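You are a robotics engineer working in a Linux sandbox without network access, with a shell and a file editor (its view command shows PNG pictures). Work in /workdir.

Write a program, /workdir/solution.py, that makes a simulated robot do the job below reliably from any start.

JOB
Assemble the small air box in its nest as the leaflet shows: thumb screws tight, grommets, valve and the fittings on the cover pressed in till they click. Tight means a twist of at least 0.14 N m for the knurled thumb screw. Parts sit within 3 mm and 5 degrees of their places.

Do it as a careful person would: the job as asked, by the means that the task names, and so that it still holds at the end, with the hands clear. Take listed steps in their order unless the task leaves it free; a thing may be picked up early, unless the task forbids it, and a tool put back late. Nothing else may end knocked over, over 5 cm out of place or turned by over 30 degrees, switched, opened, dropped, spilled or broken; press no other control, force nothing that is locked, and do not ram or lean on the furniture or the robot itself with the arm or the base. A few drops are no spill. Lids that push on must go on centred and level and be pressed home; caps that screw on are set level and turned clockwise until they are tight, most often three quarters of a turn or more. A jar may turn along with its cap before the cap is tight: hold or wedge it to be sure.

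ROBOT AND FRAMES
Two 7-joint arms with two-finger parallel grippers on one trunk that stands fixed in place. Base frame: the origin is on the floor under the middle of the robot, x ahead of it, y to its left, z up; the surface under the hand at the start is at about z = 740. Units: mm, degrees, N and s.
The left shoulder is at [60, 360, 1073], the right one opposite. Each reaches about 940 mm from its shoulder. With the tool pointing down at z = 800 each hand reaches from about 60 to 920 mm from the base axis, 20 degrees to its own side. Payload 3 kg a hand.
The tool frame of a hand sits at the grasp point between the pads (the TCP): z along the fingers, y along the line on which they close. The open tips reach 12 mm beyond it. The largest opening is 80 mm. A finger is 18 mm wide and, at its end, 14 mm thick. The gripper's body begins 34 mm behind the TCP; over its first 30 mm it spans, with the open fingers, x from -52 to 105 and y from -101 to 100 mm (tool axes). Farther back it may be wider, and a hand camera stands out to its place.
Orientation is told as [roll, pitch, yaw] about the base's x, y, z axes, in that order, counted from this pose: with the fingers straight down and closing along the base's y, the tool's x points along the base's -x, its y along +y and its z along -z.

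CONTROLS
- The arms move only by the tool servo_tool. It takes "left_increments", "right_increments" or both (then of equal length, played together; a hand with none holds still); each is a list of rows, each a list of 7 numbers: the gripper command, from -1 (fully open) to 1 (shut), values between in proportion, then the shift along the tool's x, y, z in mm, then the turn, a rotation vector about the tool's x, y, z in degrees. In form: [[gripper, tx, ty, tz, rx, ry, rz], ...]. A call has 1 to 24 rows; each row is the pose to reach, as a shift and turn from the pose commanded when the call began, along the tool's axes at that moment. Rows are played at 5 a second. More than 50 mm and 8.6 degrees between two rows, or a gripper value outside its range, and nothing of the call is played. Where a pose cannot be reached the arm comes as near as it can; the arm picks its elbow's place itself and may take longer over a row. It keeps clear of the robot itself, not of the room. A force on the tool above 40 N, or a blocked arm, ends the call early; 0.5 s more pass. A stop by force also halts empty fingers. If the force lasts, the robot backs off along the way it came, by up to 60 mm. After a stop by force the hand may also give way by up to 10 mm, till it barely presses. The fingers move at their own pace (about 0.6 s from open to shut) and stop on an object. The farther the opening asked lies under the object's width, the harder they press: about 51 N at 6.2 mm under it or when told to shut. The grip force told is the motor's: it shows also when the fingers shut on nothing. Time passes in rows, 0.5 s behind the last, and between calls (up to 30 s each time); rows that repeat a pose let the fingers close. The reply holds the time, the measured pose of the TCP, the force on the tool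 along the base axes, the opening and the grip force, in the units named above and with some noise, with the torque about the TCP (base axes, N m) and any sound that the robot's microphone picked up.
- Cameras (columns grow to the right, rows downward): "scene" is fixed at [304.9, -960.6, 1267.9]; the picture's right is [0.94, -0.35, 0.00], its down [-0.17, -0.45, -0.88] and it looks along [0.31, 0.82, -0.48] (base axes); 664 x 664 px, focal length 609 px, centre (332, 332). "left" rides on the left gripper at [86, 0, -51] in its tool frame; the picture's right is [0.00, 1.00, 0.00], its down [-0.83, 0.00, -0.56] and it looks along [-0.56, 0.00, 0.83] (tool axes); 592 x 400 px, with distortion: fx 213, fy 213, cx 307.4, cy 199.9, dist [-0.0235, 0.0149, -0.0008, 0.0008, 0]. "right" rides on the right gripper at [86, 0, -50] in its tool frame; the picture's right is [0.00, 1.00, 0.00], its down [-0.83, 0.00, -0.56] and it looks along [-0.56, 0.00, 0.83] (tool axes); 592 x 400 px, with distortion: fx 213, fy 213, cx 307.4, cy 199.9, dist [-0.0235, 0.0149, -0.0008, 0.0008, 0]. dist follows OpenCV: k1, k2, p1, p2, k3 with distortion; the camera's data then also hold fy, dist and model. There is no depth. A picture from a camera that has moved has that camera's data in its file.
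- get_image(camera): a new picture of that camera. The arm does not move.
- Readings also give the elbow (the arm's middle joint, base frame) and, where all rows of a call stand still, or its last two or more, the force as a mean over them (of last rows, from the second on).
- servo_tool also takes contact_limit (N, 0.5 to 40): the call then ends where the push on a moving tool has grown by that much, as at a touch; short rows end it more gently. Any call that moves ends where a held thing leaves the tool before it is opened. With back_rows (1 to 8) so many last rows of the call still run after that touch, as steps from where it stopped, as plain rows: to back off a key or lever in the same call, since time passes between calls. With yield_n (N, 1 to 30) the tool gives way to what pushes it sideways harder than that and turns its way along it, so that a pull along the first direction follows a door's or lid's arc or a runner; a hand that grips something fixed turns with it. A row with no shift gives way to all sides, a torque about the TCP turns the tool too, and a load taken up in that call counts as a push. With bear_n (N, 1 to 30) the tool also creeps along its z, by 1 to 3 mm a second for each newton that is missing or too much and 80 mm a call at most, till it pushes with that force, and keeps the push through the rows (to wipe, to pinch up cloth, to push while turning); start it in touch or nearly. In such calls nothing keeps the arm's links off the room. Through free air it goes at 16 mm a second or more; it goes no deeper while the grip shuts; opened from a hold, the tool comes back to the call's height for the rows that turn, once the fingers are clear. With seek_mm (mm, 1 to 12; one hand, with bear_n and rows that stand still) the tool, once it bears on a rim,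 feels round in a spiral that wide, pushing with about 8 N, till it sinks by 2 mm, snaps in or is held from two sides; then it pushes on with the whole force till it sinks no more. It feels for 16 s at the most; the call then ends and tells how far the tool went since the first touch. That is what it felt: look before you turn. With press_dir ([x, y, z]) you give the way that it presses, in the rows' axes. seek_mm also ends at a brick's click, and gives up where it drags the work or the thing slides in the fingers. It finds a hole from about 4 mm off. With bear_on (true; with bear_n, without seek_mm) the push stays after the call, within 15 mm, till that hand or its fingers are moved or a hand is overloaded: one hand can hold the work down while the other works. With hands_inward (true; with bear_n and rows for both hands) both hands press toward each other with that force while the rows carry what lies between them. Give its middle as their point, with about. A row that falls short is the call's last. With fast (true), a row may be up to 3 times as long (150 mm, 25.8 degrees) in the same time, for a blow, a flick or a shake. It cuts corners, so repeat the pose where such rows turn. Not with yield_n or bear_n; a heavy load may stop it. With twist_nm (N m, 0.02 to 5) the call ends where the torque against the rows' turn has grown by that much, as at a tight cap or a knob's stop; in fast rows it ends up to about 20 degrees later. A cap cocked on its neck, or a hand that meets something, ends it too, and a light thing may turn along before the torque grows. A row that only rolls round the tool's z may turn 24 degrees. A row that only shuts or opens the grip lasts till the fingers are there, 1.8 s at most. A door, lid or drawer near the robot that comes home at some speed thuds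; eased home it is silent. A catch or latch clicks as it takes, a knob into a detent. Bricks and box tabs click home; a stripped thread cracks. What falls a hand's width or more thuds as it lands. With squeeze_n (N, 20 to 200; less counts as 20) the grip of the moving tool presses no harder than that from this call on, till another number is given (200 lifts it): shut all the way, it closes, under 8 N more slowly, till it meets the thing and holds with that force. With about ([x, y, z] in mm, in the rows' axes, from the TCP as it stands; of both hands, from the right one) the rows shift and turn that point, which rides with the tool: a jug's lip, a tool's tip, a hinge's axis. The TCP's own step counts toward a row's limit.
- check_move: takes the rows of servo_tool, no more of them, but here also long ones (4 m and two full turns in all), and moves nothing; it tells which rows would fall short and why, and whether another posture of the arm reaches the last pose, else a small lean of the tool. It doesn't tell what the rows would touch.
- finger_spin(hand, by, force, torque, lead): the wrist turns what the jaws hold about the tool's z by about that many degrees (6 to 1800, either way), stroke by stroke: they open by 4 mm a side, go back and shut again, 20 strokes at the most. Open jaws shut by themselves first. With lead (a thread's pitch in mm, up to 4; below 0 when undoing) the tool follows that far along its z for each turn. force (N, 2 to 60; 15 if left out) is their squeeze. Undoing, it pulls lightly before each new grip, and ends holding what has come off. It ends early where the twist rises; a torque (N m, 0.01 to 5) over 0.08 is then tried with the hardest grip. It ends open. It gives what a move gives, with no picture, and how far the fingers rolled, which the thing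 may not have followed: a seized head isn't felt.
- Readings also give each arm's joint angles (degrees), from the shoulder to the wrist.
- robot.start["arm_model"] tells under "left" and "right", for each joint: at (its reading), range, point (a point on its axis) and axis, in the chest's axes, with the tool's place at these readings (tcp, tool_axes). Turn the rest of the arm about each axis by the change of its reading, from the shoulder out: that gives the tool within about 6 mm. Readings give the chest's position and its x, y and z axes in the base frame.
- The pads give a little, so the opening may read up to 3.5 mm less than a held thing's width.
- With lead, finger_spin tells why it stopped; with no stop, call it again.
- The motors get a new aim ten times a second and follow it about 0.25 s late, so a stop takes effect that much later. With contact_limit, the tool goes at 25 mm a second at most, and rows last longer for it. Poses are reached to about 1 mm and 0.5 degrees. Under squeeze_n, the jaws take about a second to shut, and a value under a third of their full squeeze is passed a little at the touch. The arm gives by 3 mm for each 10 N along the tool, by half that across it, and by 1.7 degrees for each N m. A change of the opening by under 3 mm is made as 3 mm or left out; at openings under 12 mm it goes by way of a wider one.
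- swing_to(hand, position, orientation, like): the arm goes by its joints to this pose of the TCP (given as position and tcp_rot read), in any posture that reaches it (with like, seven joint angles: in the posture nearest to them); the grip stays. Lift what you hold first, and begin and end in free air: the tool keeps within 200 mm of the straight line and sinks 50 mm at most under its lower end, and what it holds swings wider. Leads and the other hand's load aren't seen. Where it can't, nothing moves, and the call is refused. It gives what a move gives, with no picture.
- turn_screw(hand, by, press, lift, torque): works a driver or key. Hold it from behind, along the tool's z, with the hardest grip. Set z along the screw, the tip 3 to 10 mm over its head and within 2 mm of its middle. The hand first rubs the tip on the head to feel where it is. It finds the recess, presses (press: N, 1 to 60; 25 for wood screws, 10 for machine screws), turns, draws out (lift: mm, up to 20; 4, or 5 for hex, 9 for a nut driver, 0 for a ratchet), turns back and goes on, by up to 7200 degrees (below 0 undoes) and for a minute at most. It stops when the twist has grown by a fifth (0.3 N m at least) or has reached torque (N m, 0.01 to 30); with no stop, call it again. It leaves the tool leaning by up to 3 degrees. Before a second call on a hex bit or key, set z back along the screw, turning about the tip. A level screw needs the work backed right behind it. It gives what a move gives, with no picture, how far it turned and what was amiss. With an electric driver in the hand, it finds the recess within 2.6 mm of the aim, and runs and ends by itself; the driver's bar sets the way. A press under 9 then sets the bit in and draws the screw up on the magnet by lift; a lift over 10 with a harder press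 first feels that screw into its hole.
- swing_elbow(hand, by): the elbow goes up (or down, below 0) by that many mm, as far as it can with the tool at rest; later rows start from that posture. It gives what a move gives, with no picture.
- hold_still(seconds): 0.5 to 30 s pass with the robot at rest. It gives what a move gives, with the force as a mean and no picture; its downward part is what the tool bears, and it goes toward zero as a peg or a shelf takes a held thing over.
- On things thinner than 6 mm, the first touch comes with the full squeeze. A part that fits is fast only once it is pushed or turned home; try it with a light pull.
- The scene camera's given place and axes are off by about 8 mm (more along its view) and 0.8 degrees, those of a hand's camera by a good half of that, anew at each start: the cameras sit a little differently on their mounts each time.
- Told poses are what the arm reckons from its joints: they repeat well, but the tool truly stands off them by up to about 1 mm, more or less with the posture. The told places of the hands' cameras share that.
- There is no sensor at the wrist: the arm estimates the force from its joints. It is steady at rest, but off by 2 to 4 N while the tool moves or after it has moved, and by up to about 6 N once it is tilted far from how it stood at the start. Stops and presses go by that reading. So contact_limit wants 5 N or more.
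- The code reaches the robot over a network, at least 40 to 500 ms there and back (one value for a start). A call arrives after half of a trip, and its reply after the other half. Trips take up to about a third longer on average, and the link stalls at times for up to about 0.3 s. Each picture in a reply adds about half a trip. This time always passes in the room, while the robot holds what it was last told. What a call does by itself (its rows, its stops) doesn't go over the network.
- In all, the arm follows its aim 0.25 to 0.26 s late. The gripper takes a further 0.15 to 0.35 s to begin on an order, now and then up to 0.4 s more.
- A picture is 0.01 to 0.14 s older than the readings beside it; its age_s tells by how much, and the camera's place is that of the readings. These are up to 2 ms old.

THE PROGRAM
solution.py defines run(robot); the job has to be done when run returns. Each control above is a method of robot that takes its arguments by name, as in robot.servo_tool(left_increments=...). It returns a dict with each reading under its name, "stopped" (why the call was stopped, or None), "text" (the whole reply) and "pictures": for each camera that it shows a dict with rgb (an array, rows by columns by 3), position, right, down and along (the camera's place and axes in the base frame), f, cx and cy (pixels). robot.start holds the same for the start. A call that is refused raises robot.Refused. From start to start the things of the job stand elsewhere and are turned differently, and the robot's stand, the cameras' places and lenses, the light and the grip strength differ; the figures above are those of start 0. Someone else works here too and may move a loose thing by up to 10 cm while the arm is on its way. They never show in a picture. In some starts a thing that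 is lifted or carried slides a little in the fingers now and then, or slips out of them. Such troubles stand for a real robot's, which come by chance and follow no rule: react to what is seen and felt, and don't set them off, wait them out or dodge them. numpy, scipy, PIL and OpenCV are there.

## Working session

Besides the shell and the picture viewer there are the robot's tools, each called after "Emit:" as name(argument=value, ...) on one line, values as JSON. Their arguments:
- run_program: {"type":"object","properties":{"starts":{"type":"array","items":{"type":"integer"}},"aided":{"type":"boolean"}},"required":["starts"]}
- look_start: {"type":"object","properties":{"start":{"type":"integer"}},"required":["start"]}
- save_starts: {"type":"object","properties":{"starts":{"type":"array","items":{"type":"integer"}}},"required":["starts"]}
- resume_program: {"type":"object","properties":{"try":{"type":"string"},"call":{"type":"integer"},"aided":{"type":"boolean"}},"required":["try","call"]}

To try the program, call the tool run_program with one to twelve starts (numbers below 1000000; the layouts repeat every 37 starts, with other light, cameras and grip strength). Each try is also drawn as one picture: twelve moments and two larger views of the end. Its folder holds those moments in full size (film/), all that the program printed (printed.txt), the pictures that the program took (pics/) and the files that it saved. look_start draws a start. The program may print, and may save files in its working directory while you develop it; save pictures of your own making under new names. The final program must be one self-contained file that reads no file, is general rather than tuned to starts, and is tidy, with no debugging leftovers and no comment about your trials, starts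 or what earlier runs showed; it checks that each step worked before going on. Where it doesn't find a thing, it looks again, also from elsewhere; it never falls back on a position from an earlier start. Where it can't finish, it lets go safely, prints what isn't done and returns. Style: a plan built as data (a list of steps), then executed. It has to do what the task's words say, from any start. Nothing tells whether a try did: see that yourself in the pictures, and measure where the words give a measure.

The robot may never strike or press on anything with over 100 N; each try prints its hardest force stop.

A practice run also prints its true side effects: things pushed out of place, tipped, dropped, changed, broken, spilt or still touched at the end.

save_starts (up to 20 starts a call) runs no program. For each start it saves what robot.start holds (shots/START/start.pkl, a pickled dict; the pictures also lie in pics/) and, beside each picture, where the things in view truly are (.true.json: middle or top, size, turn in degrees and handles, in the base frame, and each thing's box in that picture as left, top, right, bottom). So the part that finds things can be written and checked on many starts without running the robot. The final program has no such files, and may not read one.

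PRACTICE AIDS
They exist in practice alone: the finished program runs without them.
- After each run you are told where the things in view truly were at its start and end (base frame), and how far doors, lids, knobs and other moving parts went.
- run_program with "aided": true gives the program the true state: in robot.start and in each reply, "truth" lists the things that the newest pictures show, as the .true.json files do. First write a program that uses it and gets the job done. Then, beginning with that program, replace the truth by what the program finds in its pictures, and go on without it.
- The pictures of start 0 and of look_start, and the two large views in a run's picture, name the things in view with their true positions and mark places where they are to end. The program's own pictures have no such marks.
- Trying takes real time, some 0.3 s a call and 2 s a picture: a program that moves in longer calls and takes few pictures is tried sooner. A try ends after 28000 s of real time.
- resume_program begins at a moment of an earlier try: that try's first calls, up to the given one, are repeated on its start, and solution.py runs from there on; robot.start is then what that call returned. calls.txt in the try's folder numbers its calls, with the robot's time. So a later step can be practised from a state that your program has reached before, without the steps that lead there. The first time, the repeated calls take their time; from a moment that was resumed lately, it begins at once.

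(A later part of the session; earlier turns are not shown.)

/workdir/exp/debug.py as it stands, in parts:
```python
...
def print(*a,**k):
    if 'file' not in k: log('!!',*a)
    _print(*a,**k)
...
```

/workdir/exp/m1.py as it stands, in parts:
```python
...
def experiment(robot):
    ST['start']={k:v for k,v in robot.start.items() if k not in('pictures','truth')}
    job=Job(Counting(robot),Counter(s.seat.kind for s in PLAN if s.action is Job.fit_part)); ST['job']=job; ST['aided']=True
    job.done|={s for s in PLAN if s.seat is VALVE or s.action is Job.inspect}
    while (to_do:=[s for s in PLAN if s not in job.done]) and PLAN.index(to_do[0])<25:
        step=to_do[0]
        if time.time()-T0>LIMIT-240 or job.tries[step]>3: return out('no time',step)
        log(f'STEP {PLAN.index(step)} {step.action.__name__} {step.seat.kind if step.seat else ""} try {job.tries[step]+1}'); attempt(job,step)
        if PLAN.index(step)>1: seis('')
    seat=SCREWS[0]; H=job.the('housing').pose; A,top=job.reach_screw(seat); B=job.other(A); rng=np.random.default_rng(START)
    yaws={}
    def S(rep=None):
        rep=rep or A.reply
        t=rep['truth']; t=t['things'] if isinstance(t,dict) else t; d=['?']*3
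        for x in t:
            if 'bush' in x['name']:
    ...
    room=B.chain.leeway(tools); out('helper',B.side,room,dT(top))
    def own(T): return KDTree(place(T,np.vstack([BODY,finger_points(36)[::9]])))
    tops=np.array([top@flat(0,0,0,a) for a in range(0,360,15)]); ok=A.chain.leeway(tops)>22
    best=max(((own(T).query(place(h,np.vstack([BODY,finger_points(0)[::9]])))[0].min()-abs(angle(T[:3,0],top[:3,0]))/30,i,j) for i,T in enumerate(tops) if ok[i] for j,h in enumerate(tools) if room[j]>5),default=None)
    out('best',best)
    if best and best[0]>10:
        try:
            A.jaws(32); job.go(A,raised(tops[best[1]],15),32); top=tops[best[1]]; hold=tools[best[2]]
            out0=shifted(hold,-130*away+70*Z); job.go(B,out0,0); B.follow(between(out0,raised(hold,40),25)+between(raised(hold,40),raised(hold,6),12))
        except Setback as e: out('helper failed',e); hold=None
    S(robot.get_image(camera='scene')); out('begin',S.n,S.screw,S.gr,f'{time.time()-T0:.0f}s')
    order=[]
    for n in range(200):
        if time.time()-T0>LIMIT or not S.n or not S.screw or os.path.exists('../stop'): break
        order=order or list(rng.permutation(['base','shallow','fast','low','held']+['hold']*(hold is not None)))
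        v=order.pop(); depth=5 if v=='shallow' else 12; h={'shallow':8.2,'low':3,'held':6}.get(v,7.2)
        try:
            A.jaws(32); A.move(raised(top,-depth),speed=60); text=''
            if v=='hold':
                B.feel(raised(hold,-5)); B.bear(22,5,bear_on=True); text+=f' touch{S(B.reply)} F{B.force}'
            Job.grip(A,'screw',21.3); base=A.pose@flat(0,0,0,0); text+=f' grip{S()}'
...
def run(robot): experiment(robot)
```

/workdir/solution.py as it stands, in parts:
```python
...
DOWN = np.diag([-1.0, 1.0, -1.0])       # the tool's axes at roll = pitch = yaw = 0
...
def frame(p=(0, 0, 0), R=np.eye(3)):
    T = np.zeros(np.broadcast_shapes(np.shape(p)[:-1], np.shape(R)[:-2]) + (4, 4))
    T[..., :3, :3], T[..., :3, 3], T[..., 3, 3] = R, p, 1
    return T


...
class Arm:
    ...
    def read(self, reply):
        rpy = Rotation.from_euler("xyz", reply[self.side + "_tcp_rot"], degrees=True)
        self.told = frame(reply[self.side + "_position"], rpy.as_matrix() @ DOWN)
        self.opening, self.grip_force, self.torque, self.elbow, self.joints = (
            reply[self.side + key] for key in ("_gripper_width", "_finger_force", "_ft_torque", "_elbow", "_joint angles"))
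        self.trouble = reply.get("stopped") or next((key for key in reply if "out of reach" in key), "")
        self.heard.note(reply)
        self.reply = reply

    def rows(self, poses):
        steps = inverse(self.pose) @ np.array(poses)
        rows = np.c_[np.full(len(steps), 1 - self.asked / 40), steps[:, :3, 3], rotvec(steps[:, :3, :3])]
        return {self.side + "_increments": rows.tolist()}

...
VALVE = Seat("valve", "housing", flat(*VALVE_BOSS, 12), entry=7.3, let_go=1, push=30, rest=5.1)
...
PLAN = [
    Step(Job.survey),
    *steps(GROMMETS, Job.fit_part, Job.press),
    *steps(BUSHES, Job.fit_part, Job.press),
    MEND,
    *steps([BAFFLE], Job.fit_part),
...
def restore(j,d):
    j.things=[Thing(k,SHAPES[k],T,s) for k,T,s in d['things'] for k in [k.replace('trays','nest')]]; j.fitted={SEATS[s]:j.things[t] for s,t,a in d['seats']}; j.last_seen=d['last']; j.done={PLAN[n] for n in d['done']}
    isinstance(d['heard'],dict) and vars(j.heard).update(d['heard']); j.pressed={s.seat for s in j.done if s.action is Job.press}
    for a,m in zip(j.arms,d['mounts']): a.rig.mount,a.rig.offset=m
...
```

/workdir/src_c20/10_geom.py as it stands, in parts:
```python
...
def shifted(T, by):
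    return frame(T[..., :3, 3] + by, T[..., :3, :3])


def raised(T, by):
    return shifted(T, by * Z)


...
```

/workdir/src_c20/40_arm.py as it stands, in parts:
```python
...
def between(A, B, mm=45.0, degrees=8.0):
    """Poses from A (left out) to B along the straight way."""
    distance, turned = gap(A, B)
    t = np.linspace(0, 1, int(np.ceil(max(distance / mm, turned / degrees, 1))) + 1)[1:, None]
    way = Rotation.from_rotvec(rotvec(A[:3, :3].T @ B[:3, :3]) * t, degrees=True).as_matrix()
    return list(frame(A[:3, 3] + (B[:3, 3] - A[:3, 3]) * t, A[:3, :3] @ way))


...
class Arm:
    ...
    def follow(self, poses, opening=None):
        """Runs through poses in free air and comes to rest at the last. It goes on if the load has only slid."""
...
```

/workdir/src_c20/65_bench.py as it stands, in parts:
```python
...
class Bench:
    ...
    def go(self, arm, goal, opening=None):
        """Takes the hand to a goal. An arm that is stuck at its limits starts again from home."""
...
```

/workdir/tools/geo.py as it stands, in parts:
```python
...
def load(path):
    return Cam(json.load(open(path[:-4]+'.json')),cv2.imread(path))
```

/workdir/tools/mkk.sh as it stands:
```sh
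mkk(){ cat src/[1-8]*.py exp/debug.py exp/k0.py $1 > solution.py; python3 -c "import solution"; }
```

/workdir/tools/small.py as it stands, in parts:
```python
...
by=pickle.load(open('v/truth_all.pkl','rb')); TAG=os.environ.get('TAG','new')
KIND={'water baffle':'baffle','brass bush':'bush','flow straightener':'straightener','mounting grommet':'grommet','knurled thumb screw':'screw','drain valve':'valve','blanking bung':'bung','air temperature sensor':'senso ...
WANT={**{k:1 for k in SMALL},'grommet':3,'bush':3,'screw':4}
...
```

```bash
cd /workdir && export OMP_NUM_THREADS=1 OPENBLAS_NUM_THREADS=1 && . tools/mkk.sh && mkk exp/m1.py && mkdir -p /tmp/dry_start5 && cd /tmp/dry_start5 && cat > /tmp/dry.py <<'E'
import sys,pickle,json,glob,cv2,numpy as np
src=open('/workdir/solution.py').read().replace("    job.done|={s for s in PLAN if s.seat is VALVE","    restore(job,D); job.done|=set(PLAN[:25])\n    job.done|={s for s in PLAN if s.seat is VALVE").replace('range(200)','range(7)')
D=pickle.load(open('/workdir/runs/083_start183/state25.pkl','rb'))
G={'D':D,'__name__':'x'}
import types; m=types.ModuleType('x'); sys.modules['x']=m; m.D=D; exec(src,m.__dict__)
from scipy.spatial.transform import Rotation as R
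class Fake:
    class Refused(Exception): pass
    def __init__(s):
        s.start=dict(D['start']); s.r=dict(s.start); s.r['truth']=[dict(name='brass bush',centre=[577,-68,771],yaw=3),dict(name='screw',centre=[687,-20,824],yaw=1)]
        p=sorted(glob.glob('/workdir/runs/083_start183/pics/7*_left.png'))[0]; s.p=json.load(open(p[:-4]+'.json')); s.p['rgb']=cv2.imread(p)
    def servo_tool(s,**k):
        for side in('left','right'):
            rows=k.get(side+'_increments')
            if rows:
                assert len(rows)<=24
                T=m.frame(s.r[side+'_position'],R.from_euler('xyz',s.r[side+'_tcp_rot'],degrees=True).as_matrix()@m.DOWN)@m.frame(rows[-1][1:4],R.from_rotvec(rows[-1][4:],degrees=True).as_matrix())
                s.r[side+'_position']=T[:3,3].tolist(); s.r[side+'_tcp_rot']=R.from_matrix(T[:3,:3]@m.DOWN.T).as_euler('xyz',degrees=True).tolist(); s.r[side+'_gripper_width']=max((1-rows[-1][0])*40,21); s.r[side+'_finger_force']=30
        return dict(s.r)
    def get_image(s,camera): return dict(s.r,pictures={camera:s.p})
    def swing_elbow(s,**k): return dict(s.r)
    swing_to=swing_elbow
m.run(Fake())
E
timeout 300 python /tmp/dry.py; cat out.txt; tail -5 log.txt
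```

```text
helper left [   21.1     9.1    -3.4 -4548.6] d0y0
best (np.float64(17.304116114819326), 18, 0)
begin 1 [[687, -20, 824]] [] 0s
0 base e0.1 t0.8 REL[? 0 ?]  grip[? 0 ?] lift[? 0 ?] move[? 0 ?] z824 [[687, -20, 824]] []
1 hold e0.1 t2.0 REL[? 0 ?]  touch[? 0 ?] F[0. 0. 0.] grip[? 0 ?] lift[? 0 ?] move[? 0 ?] z824 off[? 0 ?] [[687, -20, 824]] []
2 low e0.5 t1.9 REL[? 0 ?]  grip[? 0 ?] lift[? 0 ?] move[? 0 ?] z824 [[687, -20, 824]] []
3 fast e0.5 t1.0 REL[? 0 ?]  grip[? 0 ?] lift[? 0 ?] move[? 0 ?] z824 [[687, -20, 824]] []
4 held e0.7 t0.5 REL[? 0 ?]  grip[? 0 ?] lift[? 0 ?] move[? 0 ?] z824 down[? 0 ?] [[687, -20, 824]] []
5 shallow e0.8 t1.7 REL[? 0 ?]  grip[? 0 ?] lift[? 0 ?] move[? 0 ?] z824 [[687, -20, 824]] []
6 held e0.0 t1.0 REL[? 0 ?]  grip[? 0 ?] lift[? 0 ?] move[? 0 ?] z824 down[? 0 ?] [[687, -20, 824]] []
end 0s
[35 0s]     grip True w21/21.3 gf30
[44 0s]     grip True w21/21.3 gf30
[53 0s]     grip True w21/21.3 gf30
[63 0s]     grip True w21/21.3 gf30
[72 0s]     grip True w21/21.3 gf30
```

```bash
cd /workdir && python - <<'E'
s=open('exp/m1.py').read()
a="out0=shifted(hold,-130*away+70*Z); job.go(B,out0,0); B.follow(between(out0,raised(hold,40),25)+between(raised(hold,40),raised(hold,6),12))"
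assert a in s
s=s.replace(a,"out0=shifted(hold,-150*away+60*Z); job.go(B,out0,0); mid=shifted(hold,-40*away+35*Z); B.follow(between(out0,mid,25)+between(mid,raised(hold,6),12))")
open('exp/m1.py','w').write(s)
print([599992+L+37*j for L,n in ((35,4),(36,3),(1,2),(2,1)) for j in range(1,n+1)])
E
. tools/mkk.sh && mkk exp/m1.py
```

```text
[600064, 600101, 600138, 600175, 600065, 600102, 600139, 600030, 600067, 600031]
```

Emit:
run_program(starts=[600064,600101,600138,600175,600065,600102,600139,600030,600067,600031], aided=true)

```text
start 600064: the program ran to its end; ended at 1132 s after 755 calls; force stops 3, the hardest at 91 N; side effects: ab cover is still touched; picture: runs/084_start600064/film.png
truly, at the start (base frame, mm): water baffle middle [747.0, -182.0, 753.0], turned 0.0 degrees; support grid middle [764.0, 394.0, 744.0], turned -120.0 degrees; small filter element middle [563.0, 353.0, 758.0], turned -81.0 degrees; small air box cover middle [543.0, -283.0, 769.0], turned -72.0 degrees; brass bush middle [722.0, -17.0, 755.0], turned 70.0 degrees; brass bush middle [653.0, -113.0, 752.0], turned -129.0 degrees; brass bush middle [752.0, -70.0, 755.0], turned -90.0 degrees; flow straightener middle [792.0, -229.0, 766.0], turned -179.0 degrees; mounting grommet middle [735.0, 301.0, 749.0], turned -78.0 degrees; mounting grommet middle [752.0, 122.0, 760.0], turned -90.0 degrees; mounting grommet middle [807.0, 303.0, 749.0], turned 154.0 degrees; knurled thumb screw middle [771.0, 235.0, 748.0], turned -67.0 degrees; knurled thumb screw middle [798.0, 74.0, 765.0], turned -90.0 degrees; knurled thumb screw middle [711.0, 230.0, 748.0], turned -51.0 degrees; knurled thumb screw middle [798.0, -22.0, 765.0], turned -90.0 degrees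; drain valve middle [674.0, 299.0, 749.0], turned -67.0 degrees
truly, at the end (base frame, mm): small filter element middle [611.0, 51.0, 808.0], turned -91.0 degrees; small air box cover middle [617.0, 50.0, 840.0], turned -92.0 degrees; brass bush middle [573.0, -67.0, 780.0], turned -68.0 degrees; brass bush middle [713.0, -16.0, 751.0], turned 24.0 degrees; flow straightener middle [792.0, -229.0, 766.0], turned -179.0 degrees; mounting grommet middle [709.0, -12.0, 751.0], turned 47.0 degrees; mounting grommet middle [573.0, -68.0, 776.0], turned 112.0 degrees; knurled thumb screw middle [771.0, 235.0, 748.0], turned -67.0 degrees; knurled thumb screw middle [690.0, -22.0, 822.0], turned -176.0 degrees; knurled thumb screw middle [711.0, 230.0, 748.0], turned -51.0 degrees; knurled thumb screw middle [798.0, -22.0, 765.0], turned -90.0 degrees; drain valve middle [674.0, 299.0, 749.0], turned -67.0 degrees; blanking bung middle [809.0, -106.0, 750.0], turned -75.0 degrees; air temperature sensor middle [923.0, -245.0, 749.0], turned 121.0 degrees; breather elbow middle [855.0, -273.0, 748.0], turned -29.0 degrees; outlet dust cap middle [825.0, -366.0, 761.0], turned 106.0 degrees
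fit part (grommet): the jaws did not close on the grommet as planned

start 600101: the program ran to its end; ended at 1519 s after 1103 calls; force stops 0; side effects: none; picture: runs/084_start600101/film.png
truly, at the start (base frame, mm): water baffle middle [747.0, -182.0, 753.0], turned 0.0 degrees; support grid middle [764.0, 394.0, 744.0], turned -120.0 degrees; small filter element middle [563.0, 353.0, 758.0], turned -81.0 degrees; small air box cover middle [543.0, -283.0, 769.0], turned -72.0 degrees; brass bush middle [722.0, -17.0, 755.0], turned 70.0 degrees; brass bush middle [653.0, -113.0, 752.0], turned -129.0 degrees; brass bush middle [752.0, -70.0, 755.0], turned -90.0 degrees; flow straightener middle [792.0, -229.0, 766.0], turned -179.0 degrees; mounting grommet middle [735.0, 301.0, 749.0], turned -78.0 degrees; mounting grommet middle [752.0, 122.0, 760.0], turned -90.0 degrees; mounting grommet middle [807.0, 303.0, 749.0], turned 154.0 degrees; knurled thumb screw middle [771.0, 235.0, 748.0], turned -67.0 degrees; knurled thumb screw middle [798.0, 74.0, 765.0], turned -90.0 degrees; knurled thumb screw middle [711.0, 230.0, 748.0], turned -51.0 degrees; knurled thumb screw middle [798.0, -22.0, 765.0], turned -90.0 degrees; drain valve middle [674.0, 299.0, 749.0], turned -67.0 degrees
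truly, at the end (base frame, mm): water baffle middle [747.0, -182.0, 753.0], turned 0.0 degrees; support grid middle [764.0, 394.0, 744.0], turned -120.0 degrees; small filter element middle [563.0, 353.0, 758.0], turned -81.0 degrees; small air box cover middle [543.0, -283.0, 769.0], turned -72.0 degrees; brass bush middle [575.0, 167.0, 771.0], turned -124.0 degrees; brass bush middle [410.0, -79.0, 746.0], turned -131.0 degrees; brass bush middle [577.0, -69.0, 771.0], turned 132.0 degrees; flow straightener middle [792.0, -229.0, 766.0], turned -179.0 degrees; mounting grommet middle [575.0, 167.0, 766.0], turned 137.0 degrees; mounting grommet middle [577.0, -69.0, 766.0], turned 113.0 degrees; knurled thumb screw middle [771.0, 235.0, 748.0], turned -67.0 degrees; knurled thumb screw middle [798.0, 74.0, 765.0], turned -90.0 degrees; knurled thumb screw middle [711.0, 230.0, 748.0], turned -51.0 degrees; knurled thumb screw middle [798.0, -22.0, 765.0], turned -90.0 degrees; drain valve middle [674.0, 299.0, 749.0], turned -67.0 degrees; blanking bung middle [809.0, -106.0, 750.0], turned -75.0 degrees
fit part (bush): the bush does not go in
fit part (bush): the bush does not go in
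fit part (bush): the bush does not go in

start 600138: the program ran to its end; ended at 1289 s after 773 calls; force stops 2, the hardest at 129 N; side effects: ab cover is still touched; picture: runs/084_start600138/film.png
truly, at the start (base frame, mm): water baffle middle [747.0, -182.0, 753.0], turned 0.0 degrees; support grid middle [764.0, 394.0, 744.0], turned -120.0 degrees; small filter element middle [563.0, 353.0, 758.0], turned -81.0 degrees; small air box cover middle [543.0, -283.0, 769.0], turned -72.0 degrees; brass bush middle [722.0, -17.0, 755.0], turned 70.0 degrees; brass bush middle [653.0, -112.0, 752.0], turned -129.0 degrees; brass bush middle [752.0, -70.0, 755.0], turned -90.0 degrees; flow straightener middle [792.0, -229.0, 766.0], turned -179.0 degrees; mounting grommet middle [735.0, 301.0, 749.0], turned -78.0 degrees; mounting grommet middle [752.0, 122.0, 760.0], turned -90.0 degrees; mounting grommet middle [807.0, 303.0, 749.0], turned 154.0 degrees; knurled thumb screw middle [771.0, 235.0, 748.0], turned -67.0 degrees; knurled thumb screw middle [798.0, 74.0, 765.0], turned -90.0 degrees; knurled thumb screw middle [711.0, 230.0, 748.0], turned -51.0 degrees; knurled thumb screw middle [798.0, -22.0, 765.0], turned -90.0 degrees; drain valve middle [674.0, 299.0, 749.0], turned -67.0 degrees
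truly, at the end (base frame, mm): small air box cover middle [612.0, 50.0, 835.0], turned -90.0 degrees; brass bush middle [644.0, -68.0, 771.0], turned 49.0 degrees; brass bush middle [576.0, 168.0, 771.0], turned 8.0 degrees; brass bush middle [576.0, -68.0, 771.0], turned -50.0 degrees; flow straightener middle [792.0, -229.0, 766.0], turned -179.0 degrees; mounting grommet middle [644.0, -68.0, 766.0], turned -139.0 degrees; mounting grommet middle [576.0, 168.0, 766.0], turned -44.0 degrees; mounting grommet middle [576.0, -68.0, 766.0], turned 67.0 degrees; knurled thumb screw middle [771.0, 235.0, 748.0], turned -67.0 degrees; knurled thumb screw middle [687.0, -20.0, 824.0], turned -30.0 degrees; knurled thumb screw middle [711.0, 230.0, 748.0], turned -51.0 degrees; knurled thumb screw middle [798.0, -22.0, 765.0], turned -90.0 degrees; drain valve middle [674.0, 299.0, 749.0], turned -67.0 degrees; blanking bung middle [809.0, -106.0, 750.0], turned -75.0 degrees; breather elbow middle [855.0, -273.0, 748.0], turned -29.0 degrees; outlet dust cap middle [826.0, -366.0, 761.0], turned 106.0 degrees

start 600175: the program ran to its end; ended at 1490 s after 1053 calls; force stops 3, the hardest at 63 N; side effects: none; picture: runs/084_start600175/film.png
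truly, at the start (base frame, mm): water baffle middle [747.0, -182.0, 753.0], turned 0.0 degrees; support grid middle [764.0, 394.0, 744.0], turned -120.0 degrees; small filter element middle [563.0, 353.0, 758.0], turned -81.0 degrees; small air box cover middle [543.0, -283.0, 769.0], turned -72.0 degrees; brass bush middle [722.0, -17.0, 755.0], turned 70.0 degrees; brass bush middle [653.0, -113.0, 752.0], turned -129.0 degrees; brass bush middle [752.0, -70.0, 755.0], turned -90.0 degrees; flow straightener middle [792.0, -229.0, 766.0], turned -179.0 degrees; mounting grommet middle [735.0, 301.0, 749.0], turned -78.0 degrees; mounting grommet middle [752.0, 122.0, 760.0], turned -90.0 degrees; mounting grommet middle [807.0, 303.0, 749.0], turned 154.0 degrees; knurled thumb screw middle [771.0, 235.0, 748.0], turned -67.0 degrees; knurled thumb screw middle [798.0, 74.0, 765.0], turned -90.0 degrees; knurled thumb screw middle [711.0, 230.0, 748.0], turned -51.0 degrees; knurled thumb screw middle [798.0, -22.0, 765.0], turned -90.0 degrees; drain valve middle [674.0, 299.0, 749.0], turned -67.0 degrees
truly, at the end (base frame, mm): small filter element middle [610.0, 50.0, 802.0], turned -90.0 degrees; small air box cover middle [611.0, 50.0, 832.0], turned -90.0 degrees; brass bush middle [576.0, -68.0, 771.0], turned -156.0 degrees; brass bush middle [631.0, -135.0, 750.0], turned 64.0 degrees; flow straightener middle [792.0, -229.0, 766.0], turned -179.0 degrees; mounting grommet middle [626.0, -153.0, 749.0], turned -152.0 degrees; mounting grommet middle [526.0, 204.0, 750.0], turned -122.0 degrees; mounting grommet middle [576.0, -69.0, 766.0], turned -112.0 degrees; knurled thumb screw middle [771.0, 235.0, 748.0], turned -67.0 degrees; knurled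 thumb screw middle [687.0, -21.0, 824.0], turned -108.0 degrees; knurled thumb screw middle [711.0, 230.0, 748.0], turned -51.0 degrees; knurled thumb screw middle [798.0, -22.0, 765.0], turned -90.0 degrees; drain valve middle [674.0, 299.0, 749.0], turned -67.0 degrees; blanking bung middle [809.0, -106.0, 750.0], turned -75.0 degrees; air temperature sensor middle [923.0, -245.0, 749.0], turned 121.0 degrees; breather elbow middle [855.0, -273.0, 748.0], turned -29.0 degrees
fit part (grommet): the jaws did not close on the grommet as planned
fit part (grommet): the jaws did not close on the grommet as planned
fit part (grommet): the jaws did not close on the grommet as planned
fit part (grommet): the jaws did not close on the grommet as planned
fit part (grommet): the jaws did not close on the grommet as planned

start 600065: the program ran to its end; ended at 1549 s after 1043 calls; force stops 1, the hardest at 72 N; side effects: ab cover is still touched; picture: runs/084_start600065/film.png
truly, at the start (base frame, mm): water baffle middle [697.0, -232.0, 753.0], turned 0.0 degrees; support grid middle [704.0, 312.0, 744.0], turned -5.0 degrees; small filter element middle [420.0, 266.0, 758.0], turned -138.0 degrees; small air box cover middle [363.0, -287.0, 769.0], turned -115.0 degrees; brass bush middle [666.0, -50.0, 752.0], turned -176.0 degrees; brass bush middle [702.0, -72.0, 755.0], turned -90.0 degrees; brass bush middle [711.0, -160.0, 752.0], turned 42.0 degrees; flow straightener middle [714.0, -340.0, 766.0], turned -153.0 degrees; mounting grommet middle [608.0, 188.0, 749.0], turned -57.0 degrees; mounting grommet middle [663.0, 278.0, 749.0], turned -77.0 degrees; mounting grommet middle [615.0, -218.0, 749.0], turned 103.0 degrees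; knurled thumb screw middle [743.0, 180.0, 748.0], turned -127.0 degrees; knurled thumb screw middle [748.0, 24.0, 765.0], turned -90.0 degrees; knurled thumb screw middle [751.0, -168.0, 760.0], turned -177.0 degrees; knurled thumb screw middle [889.0, -242.0, 751.0], turned 177.0 degrees; drain valve middle [663.0, 186.0, 749.0], turned -179.0 degrees
truly, at the end (base frame, mm): small air box cover middle [560.0, -1.0, 832.0], turned -90.0 degrees; brass bush middle [526.0, -118.0, 771.0], turned -25.0 degrees; brass bush middle [593.0, -119.0, 771.0], turned -106.0 degrees; flow straightener middle [714.0, -340.0, 766.0], turned -153.0 degrees; mounting grommet middle [525.0, -118.0, 766.0], turned 1.0 degrees; mounting grommet middle [593.0, -119.0, 766.0], turned -68.0 degrees; knurled thumb screw middle [637.0, -71.0, 824.0], turned -145.0 degrees; knurled thumb screw middle [751.0, -168.0, 760.0], turned -177.0 degrees; knurled thumb screw middle [889.0, -242.0, 751.0], turned 177.0 degrees; drain valve middle [663.0, 186.0, 749.0], turned -179.0 degrees; blanking bung middle [748.0, -120.0, 761.0], turned -90.0 degrees; air temperature sensor middle [878.0, -302.0, 749.0], turned -130.0 degrees; breather elbow middle [789.0, -331.0, 748.0], turned 81.0 degrees; outlet dust cap middle [778.0, -414.0, 761.0], turned 107.0 degrees; small air box housing middle [560.0, 0.0, 775.0], turned -90.0 degrees; leaflet middle [897.0, 6.0, 873.0], turned -88.0 degrees
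fit part (filter): the filter has slipped from the hand
fit part (filter): the filter has slipped from the hand
fit part (cover): the cover has slipped from the hand

start 600102: the program ran to its end; ended at 1283 s after 778 calls; force stops 2, the hardest at 142 N; side effects: ab cover is still touched; picture: runs/084_start600102/film.png
truly, at the start (base frame, mm): water baffle middle [697.0, -232.0, 753.0], turned 0.0 degrees; support grid middle [704.0, 312.0, 744.0], turned -5.0 degrees; small filter element middle [420.0, 266.0, 758.0], turned -138.0 degrees; small air box cover middle [363.0, -287.0, 769.0], turned -115.0 degrees; brass bush middle [666.0, -50.0, 752.0], turned -176.0 degrees; brass bush middle [702.0, -72.0, 755.0], turned -90.0 degrees; brass bush middle [711.0, -160.0, 752.0], turned 42.0 degrees; flow straightener middle [714.0, -340.0, 766.0], turned -153.0 degrees; mounting grommet middle [608.0, 188.0, 749.0], turned -58.0 degrees; mounting grommet middle [663.0, 278.0, 749.0], turned -77.0 degrees; mounting grommet middle [615.0, -218.0, 749.0], turned 103.0 degrees; knurled thumb screw middle [743.0, 180.0, 748.0], turned -127.0 degrees; knurled thumb screw middle [748.0, 24.0, 765.0], turned -90.0 degrees; knurled thumb screw middle [751.0, -168.0, 760.0], turned -177.0 degrees; knurled thumb screw middle [889.0, -242.0, 751.0], turned 177.0 degrees; drain valve middle [663.0, 186.0, 749.0], turned -179.0 degrees
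truly, at the end (base frame, mm): small filter element middle [559.0, -1.0, 802.0], turned 91.0 degrees; small air box cover middle [558.0, -2.0, 832.0], turned -89.0 degrees; brass bush middle [528.0, -120.0, 782.0], turned 1.0 degrees; brass bush middle [658.0, -100.0, 750.0], turned 106.0 degrees; flow straightener middle [714.0, -340.0, 766.0], turned -153.0 degrees; mounting grommet middle [666.0, -101.0, 751.0], turned 89.0 degrees; mounting grommet middle [526.0, -119.0, 766.0], turned -68.0 degrees; knurled thumb screw middle [743.0, 180.0, 748.0], turned -127.0 degrees; knurled thumb screw middle [637.0, -70.0, 824.0], turned -77.0 degrees; knurled thumb screw middle [751.0, -168.0, 760.0], turned -177.0 degrees; knurled thumb screw middle [889.0, -242.0, 751.0], turned 177.0 degrees; drain valve middle [663.0, 186.0, 749.0], turned -179.0 degrees; blanking bung middle [748.0, -120.0, 761.0], turned -90.0 degrees; air temperature sensor middle [878.0, -302.0, 749.0], turned -130.0 degrees; breather elbow middle [789.0, -332.0, 748.0], turned 81.0 degrees; outlet dust cap middle [778.0, -414.0, 761.0], turned 107.0 degrees
fit part (grommet): the grommet is not where it was

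start 600139: the program ran to its end; ended at 1601 s after 852 calls; force stops 3, the hardest at 142 N; side effects: none; picture: runs/084_start600139/film.png
truly, at the start (base frame, mm): water baffle middle [697.0, -232.0, 753.0], turned 0.0 degrees; support grid middle [704.0, 312.0, 744.0], turned -5.0 degrees; small filter element middle [420.0, 266.0, 758.0], turned -138.0 degrees; small air box cover middle [363.0, -287.0, 769.0], turned -115.0 degrees; brass bush middle [666.0, -50.0, 752.0], turned -176.0 degrees; brass bush middle [702.0, -72.0, 755.0], turned -90.0 degrees; brass bush middle [711.0, -160.0, 752.0], turned 42.0 degrees; flow straightener middle [714.0, -340.0, 766.0], turned -153.0 degrees; mounting grommet middle [608.0, 188.0, 749.0], turned -58.0 degrees; mounting grommet middle [663.0, 278.0, 749.0], turned -77.0 degrees; mounting grommet middle [615.0, -218.0, 749.0], turned 103.0 degrees; knurled thumb screw middle [743.0, 180.0, 748.0], turned -127.0 degrees; knurled thumb screw middle [748.0, 24.0, 765.0], turned -90.0 degrees; knurled thumb screw middle [751.0, -168.0, 760.0], turned -177.0 degrees; knurled thumb screw middle [889.0, -242.0, 751.0], turned 177.0 degrees; drain valve middle [663.0, 186.0, 749.0], turned -179.0 degrees
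truly, at the end (base frame, mm): small air box cover middle [560.0, 1.0, 832.0], turned -90.0 degrees; brass bush middle [526.0, -118.0, 771.0], turned -150.0 degrees; brass bush middle [594.0, -119.0, 772.0], turned 88.0 degrees; flow straightener middle [714.0, -340.0, 766.0], turned -153.0 degrees; mounting grommet middle [453.0, 98.0, 752.0], turned 24.0 degrees; mounting grommet middle [594.0, -119.0, 767.0], turned -36.0 degrees; mounting grommet middle [526.0, -118.0, 766.0], turned -139.0 degrees; knurled thumb screw middle [743.0, 180.0, 748.0], turned -127.0 degrees; knurled thumb screw middle [637.0, -71.0, 824.0], turned 23.0 degrees; knurled thumb screw middle [751.0, -168.0, 760.0], turned -177.0 degrees; drain valve middle [663.0, 186.0, 749.0], turned -179.0 degrees; blanking bung middle [748.0, -120.0, 761.0], turned -90.0 degrees; air temperature sensor middle [878.0, -302.0, 749.0], turned -130.0 degrees; breather elbow middle [789.0, -332.0, 748.0], turned 81.0 degrees; outlet dust cap middle [778.0, -414.0, 761.0], turned 107.0 degrees; small air box housing middle [560.0, 0.0, 775.0], turned -90.0 degrees
fit part (baffle): the baffle does not lie true

start 600030: the program ran to its end; ended at 1478 s after 973 calls; force stops 2, the hardest at 40 N; side effects: ab cover is still touched; picture: runs/084_start600030/film.png
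truly, at the start (base frame, mm): water baffle middle [697.0, -282.0, 753.0], turned 0.0 degrees; support grid middle [642.0, 303.0, 744.0], turned -72.0 degrees; small filter element middle [447.0, 255.0, 758.0], turned 63.0 degrees; small air box cover middle [424.0, -340.0, 769.0], turned 167.0 degrees; brass bush middle [755.0, 110.0, 752.0], turned -52.0 degrees; brass bush middle [436.0, 110.0, 752.0], turned -117.0 degrees; brass bush middle [777.0, -339.0, 752.0], turned 170.0 degrees; flow straightener middle [803.0, -460.0, 753.0], turned 122.0 degrees; mounting grommet middle [612.0, 115.0, 749.0], turned 20.0 degrees; mounting grommet middle [691.0, 140.0, 749.0], turned 156.0 degrees; mounting grommet middle [702.0, -26.0, 760.0], turned -90.0 degrees; knurled thumb screw middle [748.0, 22.0, 765.0], turned -90.0 degrees; knurled thumb screw middle [773.0, 216.0, 748.0], turned -115.0 degrees; knurled thumb screw middle [673.0, -72.0, 765.0], turned -109.0 degrees; knurled thumb screw middle [888.0, -347.0, 748.0], turned -46.0 degrees; drain valve middle [669.0, 201.0, 748.0], turned 11.0 degrees
truly, at the end (base frame, mm): small air box cover middle [561.0, -50.0, 832.0], turned -90.0 degrees; brass bush middle [366.0, -216.0, 749.0], turned 160.0 degrees; brass bush middle [594.0, -168.0, 771.0], turned 56.0 degrees; flow straightener middle [803.0, -460.0, 753.0], turned 122.0 degrees; mounting grommet middle [367.0, -205.0, 751.0], turned -8.0 degrees; mounting grommet middle [594.0, -169.0, 766.0], turned -147.0 degrees; knurled thumb screw middle [637.0, -121.0, 824.0], turned 37.0 degrees; knurled thumb screw middle [773.0, 216.0, 748.0], turned -115.0 degrees; knurled thumb screw middle [673.0, -72.0, 765.0], turned -109.0 degrees; knurled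 thumb screw middle [888.0, -347.0, 748.0], turned -46.0 degrees; drain valve middle [669.0, 201.0, 748.0], turned 11.0 degrees; blanking bung middle [664.0, 73.0, 749.0], turned -103.0 degrees; air temperature sensor middle [613.0, -513.0, 749.0], turned -164.0 degrees; breather elbow middle [843.0, -393.0, 748.0], turned -119.0 degrees; outlet dust cap middle [709.0, -382.0, 767.0], turned 180.0 degrees; small air box housing middle [560.0, -51.0, 775.0], turned -90.0 degrees
fit part (bush): the bush is not where it was
fit part (bush): the bush does not go in

start 600067: the program ran to its end; ended at 1469 s after 809 calls; force stops 2, the hardest at 64 N; side effects: none; picture: runs/084_start600067/film.png
truly, at the start (base frame, mm): water baffle middle [697.0, -282.0, 753.0], turned 0.0 degrees; support grid middle [642.0, 303.0, 744.0], turned -72.0 degrees; small filter element middle [447.0, 255.0, 758.0], turned 63.0 degrees; small air box cover middle [424.0, -340.0, 769.0], turned 167.0 degrees; brass bush middle [755.0, 110.0, 752.0], turned -52.0 degrees; brass bush middle [436.0, 110.0, 752.0], turned -117.0 degrees; brass bush middle [777.0, -339.0, 752.0], turned 170.0 degrees; flow straightener middle [803.0, -460.0, 753.0], turned 122.0 degrees; mounting grommet middle [612.0, 115.0, 749.0], turned 20.0 degrees; mounting grommet middle [691.0, 140.0, 749.0], turned 156.0 degrees; mounting grommet middle [702.0, -26.0, 760.0], turned -90.0 degrees; knurled thumb screw middle [748.0, 22.0, 765.0], turned -90.0 degrees; knurled thumb screw middle [773.0, 216.0, 748.0], turned -115.0 degrees; knurled thumb screw middle [673.0, -72.0, 765.0], turned -109.0 degrees; knurled thumb screw middle [888.0, -347.0, 748.0], turned -46.0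 degrees; drain valve middle [669.0, 201.0, 748.0], turned 11.0 degrees
truly, at the end (base frame, mm): small air box cover middle [560.0, -50.0, 832.0], turned -90.0 degrees; brass bush middle [594.0, -168.0, 771.0], turned -117.0 degrees; brass bush middle [578.0, 171.0, 750.0], turned -15.0 degrees; brass bush middle [527.0, -169.0, 771.0], turned -118.0 degrees; flow straightener middle [803.0, -460.0, 753.0], turned 122.0 degrees; mounting grommet middle [579.0, 165.0, 752.0], turned -30.0 degrees; mounting grommet middle [595.0, -168.0, 766.0], turned -134.0 degrees; mounting grommet middle [527.0, -169.0, 766.0], turned -175.0 degrees; knurled thumb screw middle [748.0, 22.0, 765.0], turned -90.0 degrees; knurled thumb screw middle [773.0, 216.0, 748.0], turned -115.0 degrees; knurled thumb screw middle [637.0, -120.0, 824.0], turned -2.0 degrees; drain valve middle [669.0, 201.0, 748.0], turned 11.0 degrees; blanking bung middle [664.0, 73.0, 749.0], turned -103.0 degrees; air temperature sensor middle [613.0, -513.0, 749.0], turned -164.0 degrees; breather elbow middle [843.0, -393.0, 748.0], turned -119.0 degrees; outlet dust cap middle [709.0, -382.0, 767.0], turned 180.0 degrees

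start 600031: the program ran to its end; ended at 1592 s after 949 calls; force stops 3, the hardest at 48 N; side effects: none; picture: runs/084_start600031/film.png
truly, at the start (base frame, mm): water baffle middle [904.0, -227.0, 751.0], turned -67.0 degrees; support grid middle [755.0, 460.0, 744.0], turned -179.0 degrees; small filter element middle [505.0, 440.0, 758.0], turned 113.0 degrees; small air box cover middle [452.0, -289.0, 769.0], turned -87.0 degrees; brass bush middle [656.0, 244.0, 752.0], turned 56.0 degrees; brass bush middle [416.0, -101.0, 752.0], turned 78.0 degrees; brass bush middle [736.0, 240.0, 752.0], turned 9.0 degrees; flow straightener middle [743.0, -250.0, 766.0], turned -13.0 degrees; mounting grommet middle [810.0, 313.0, 749.0], turned -109.0 degrees; mounting grommet middle [519.0, -144.0, 749.0], turned -82.0 degrees; mounting grommet middle [724.0, -187.0, 762.0], turned -119.0 degrees; knurled thumb screw middle [748.0, 122.0, 765.0], turned -90.0 degrees; knurled thumb screw middle [612.0, -164.0, 748.0], turned 72.0 degrees; knurled thumb screw middle [700.0, 26.0, 765.0], turned -5.0 degrees; knurled thumb screw middle [892.0, -301.0, 748.0], turned 63.0 degrees; drain valve middle [702.0, 278.0, 749.0], turned 155.0 degrees
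truly, at the end (base frame, mm): small air box cover middle [560.0, 50.0, 832.0], turned -90.0 degrees; brass bush middle [527.0, -68.0, 771.0], turned 68.0 degrees; brass bush middle [595.0, -67.0, 771.0], turned -101.0 degrees; flow straightener middle [743.0, -250.0, 766.0], turned -13.0 degrees; mounting grommet middle [595.0, -68.0, 766.0], turned -112.0 degrees; mounting grommet middle [527.0, -68.0, 766.0], turned -157.0 degrees; knurled thumb screw middle [748.0, 122.0, 765.0], turned -90.0 degrees; knurled thumb screw middle [612.0, -164.0, 748.0], turned 72.0 degrees; knurled thumb screw middle [637.0, -19.0, 824.0], turned 135.0 degrees; knurled thumb screw middle [892.0, -301.0, 748.0], turned 63.0 degrees; drain valve middle [702.0, 278.0, 749.0], turned 155.0 degrees; blanking bung middle [774.0, -392.0, 750.0], turned 0.0 degrees; air temperature sensor middle [617.0, -304.0, 749.0], turned 147.0 degrees; breather elbow middle [675.0, -372.0, 748.0], turned -85.0 degrees; outlet dust cap middle [731.0, -328.0, 767.0], turned -90.0 degrees; small air box housing middle [560.0, 50.0, 775.0], turned -90.0 degrees
fit part (grommet): the jaws did not close on the grommet as planned
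fit part (baffle): no way for the right hand
fit part (baffle): the baffle has slipped from the hand
fit part (cover): the cover has slipped from the hand
```

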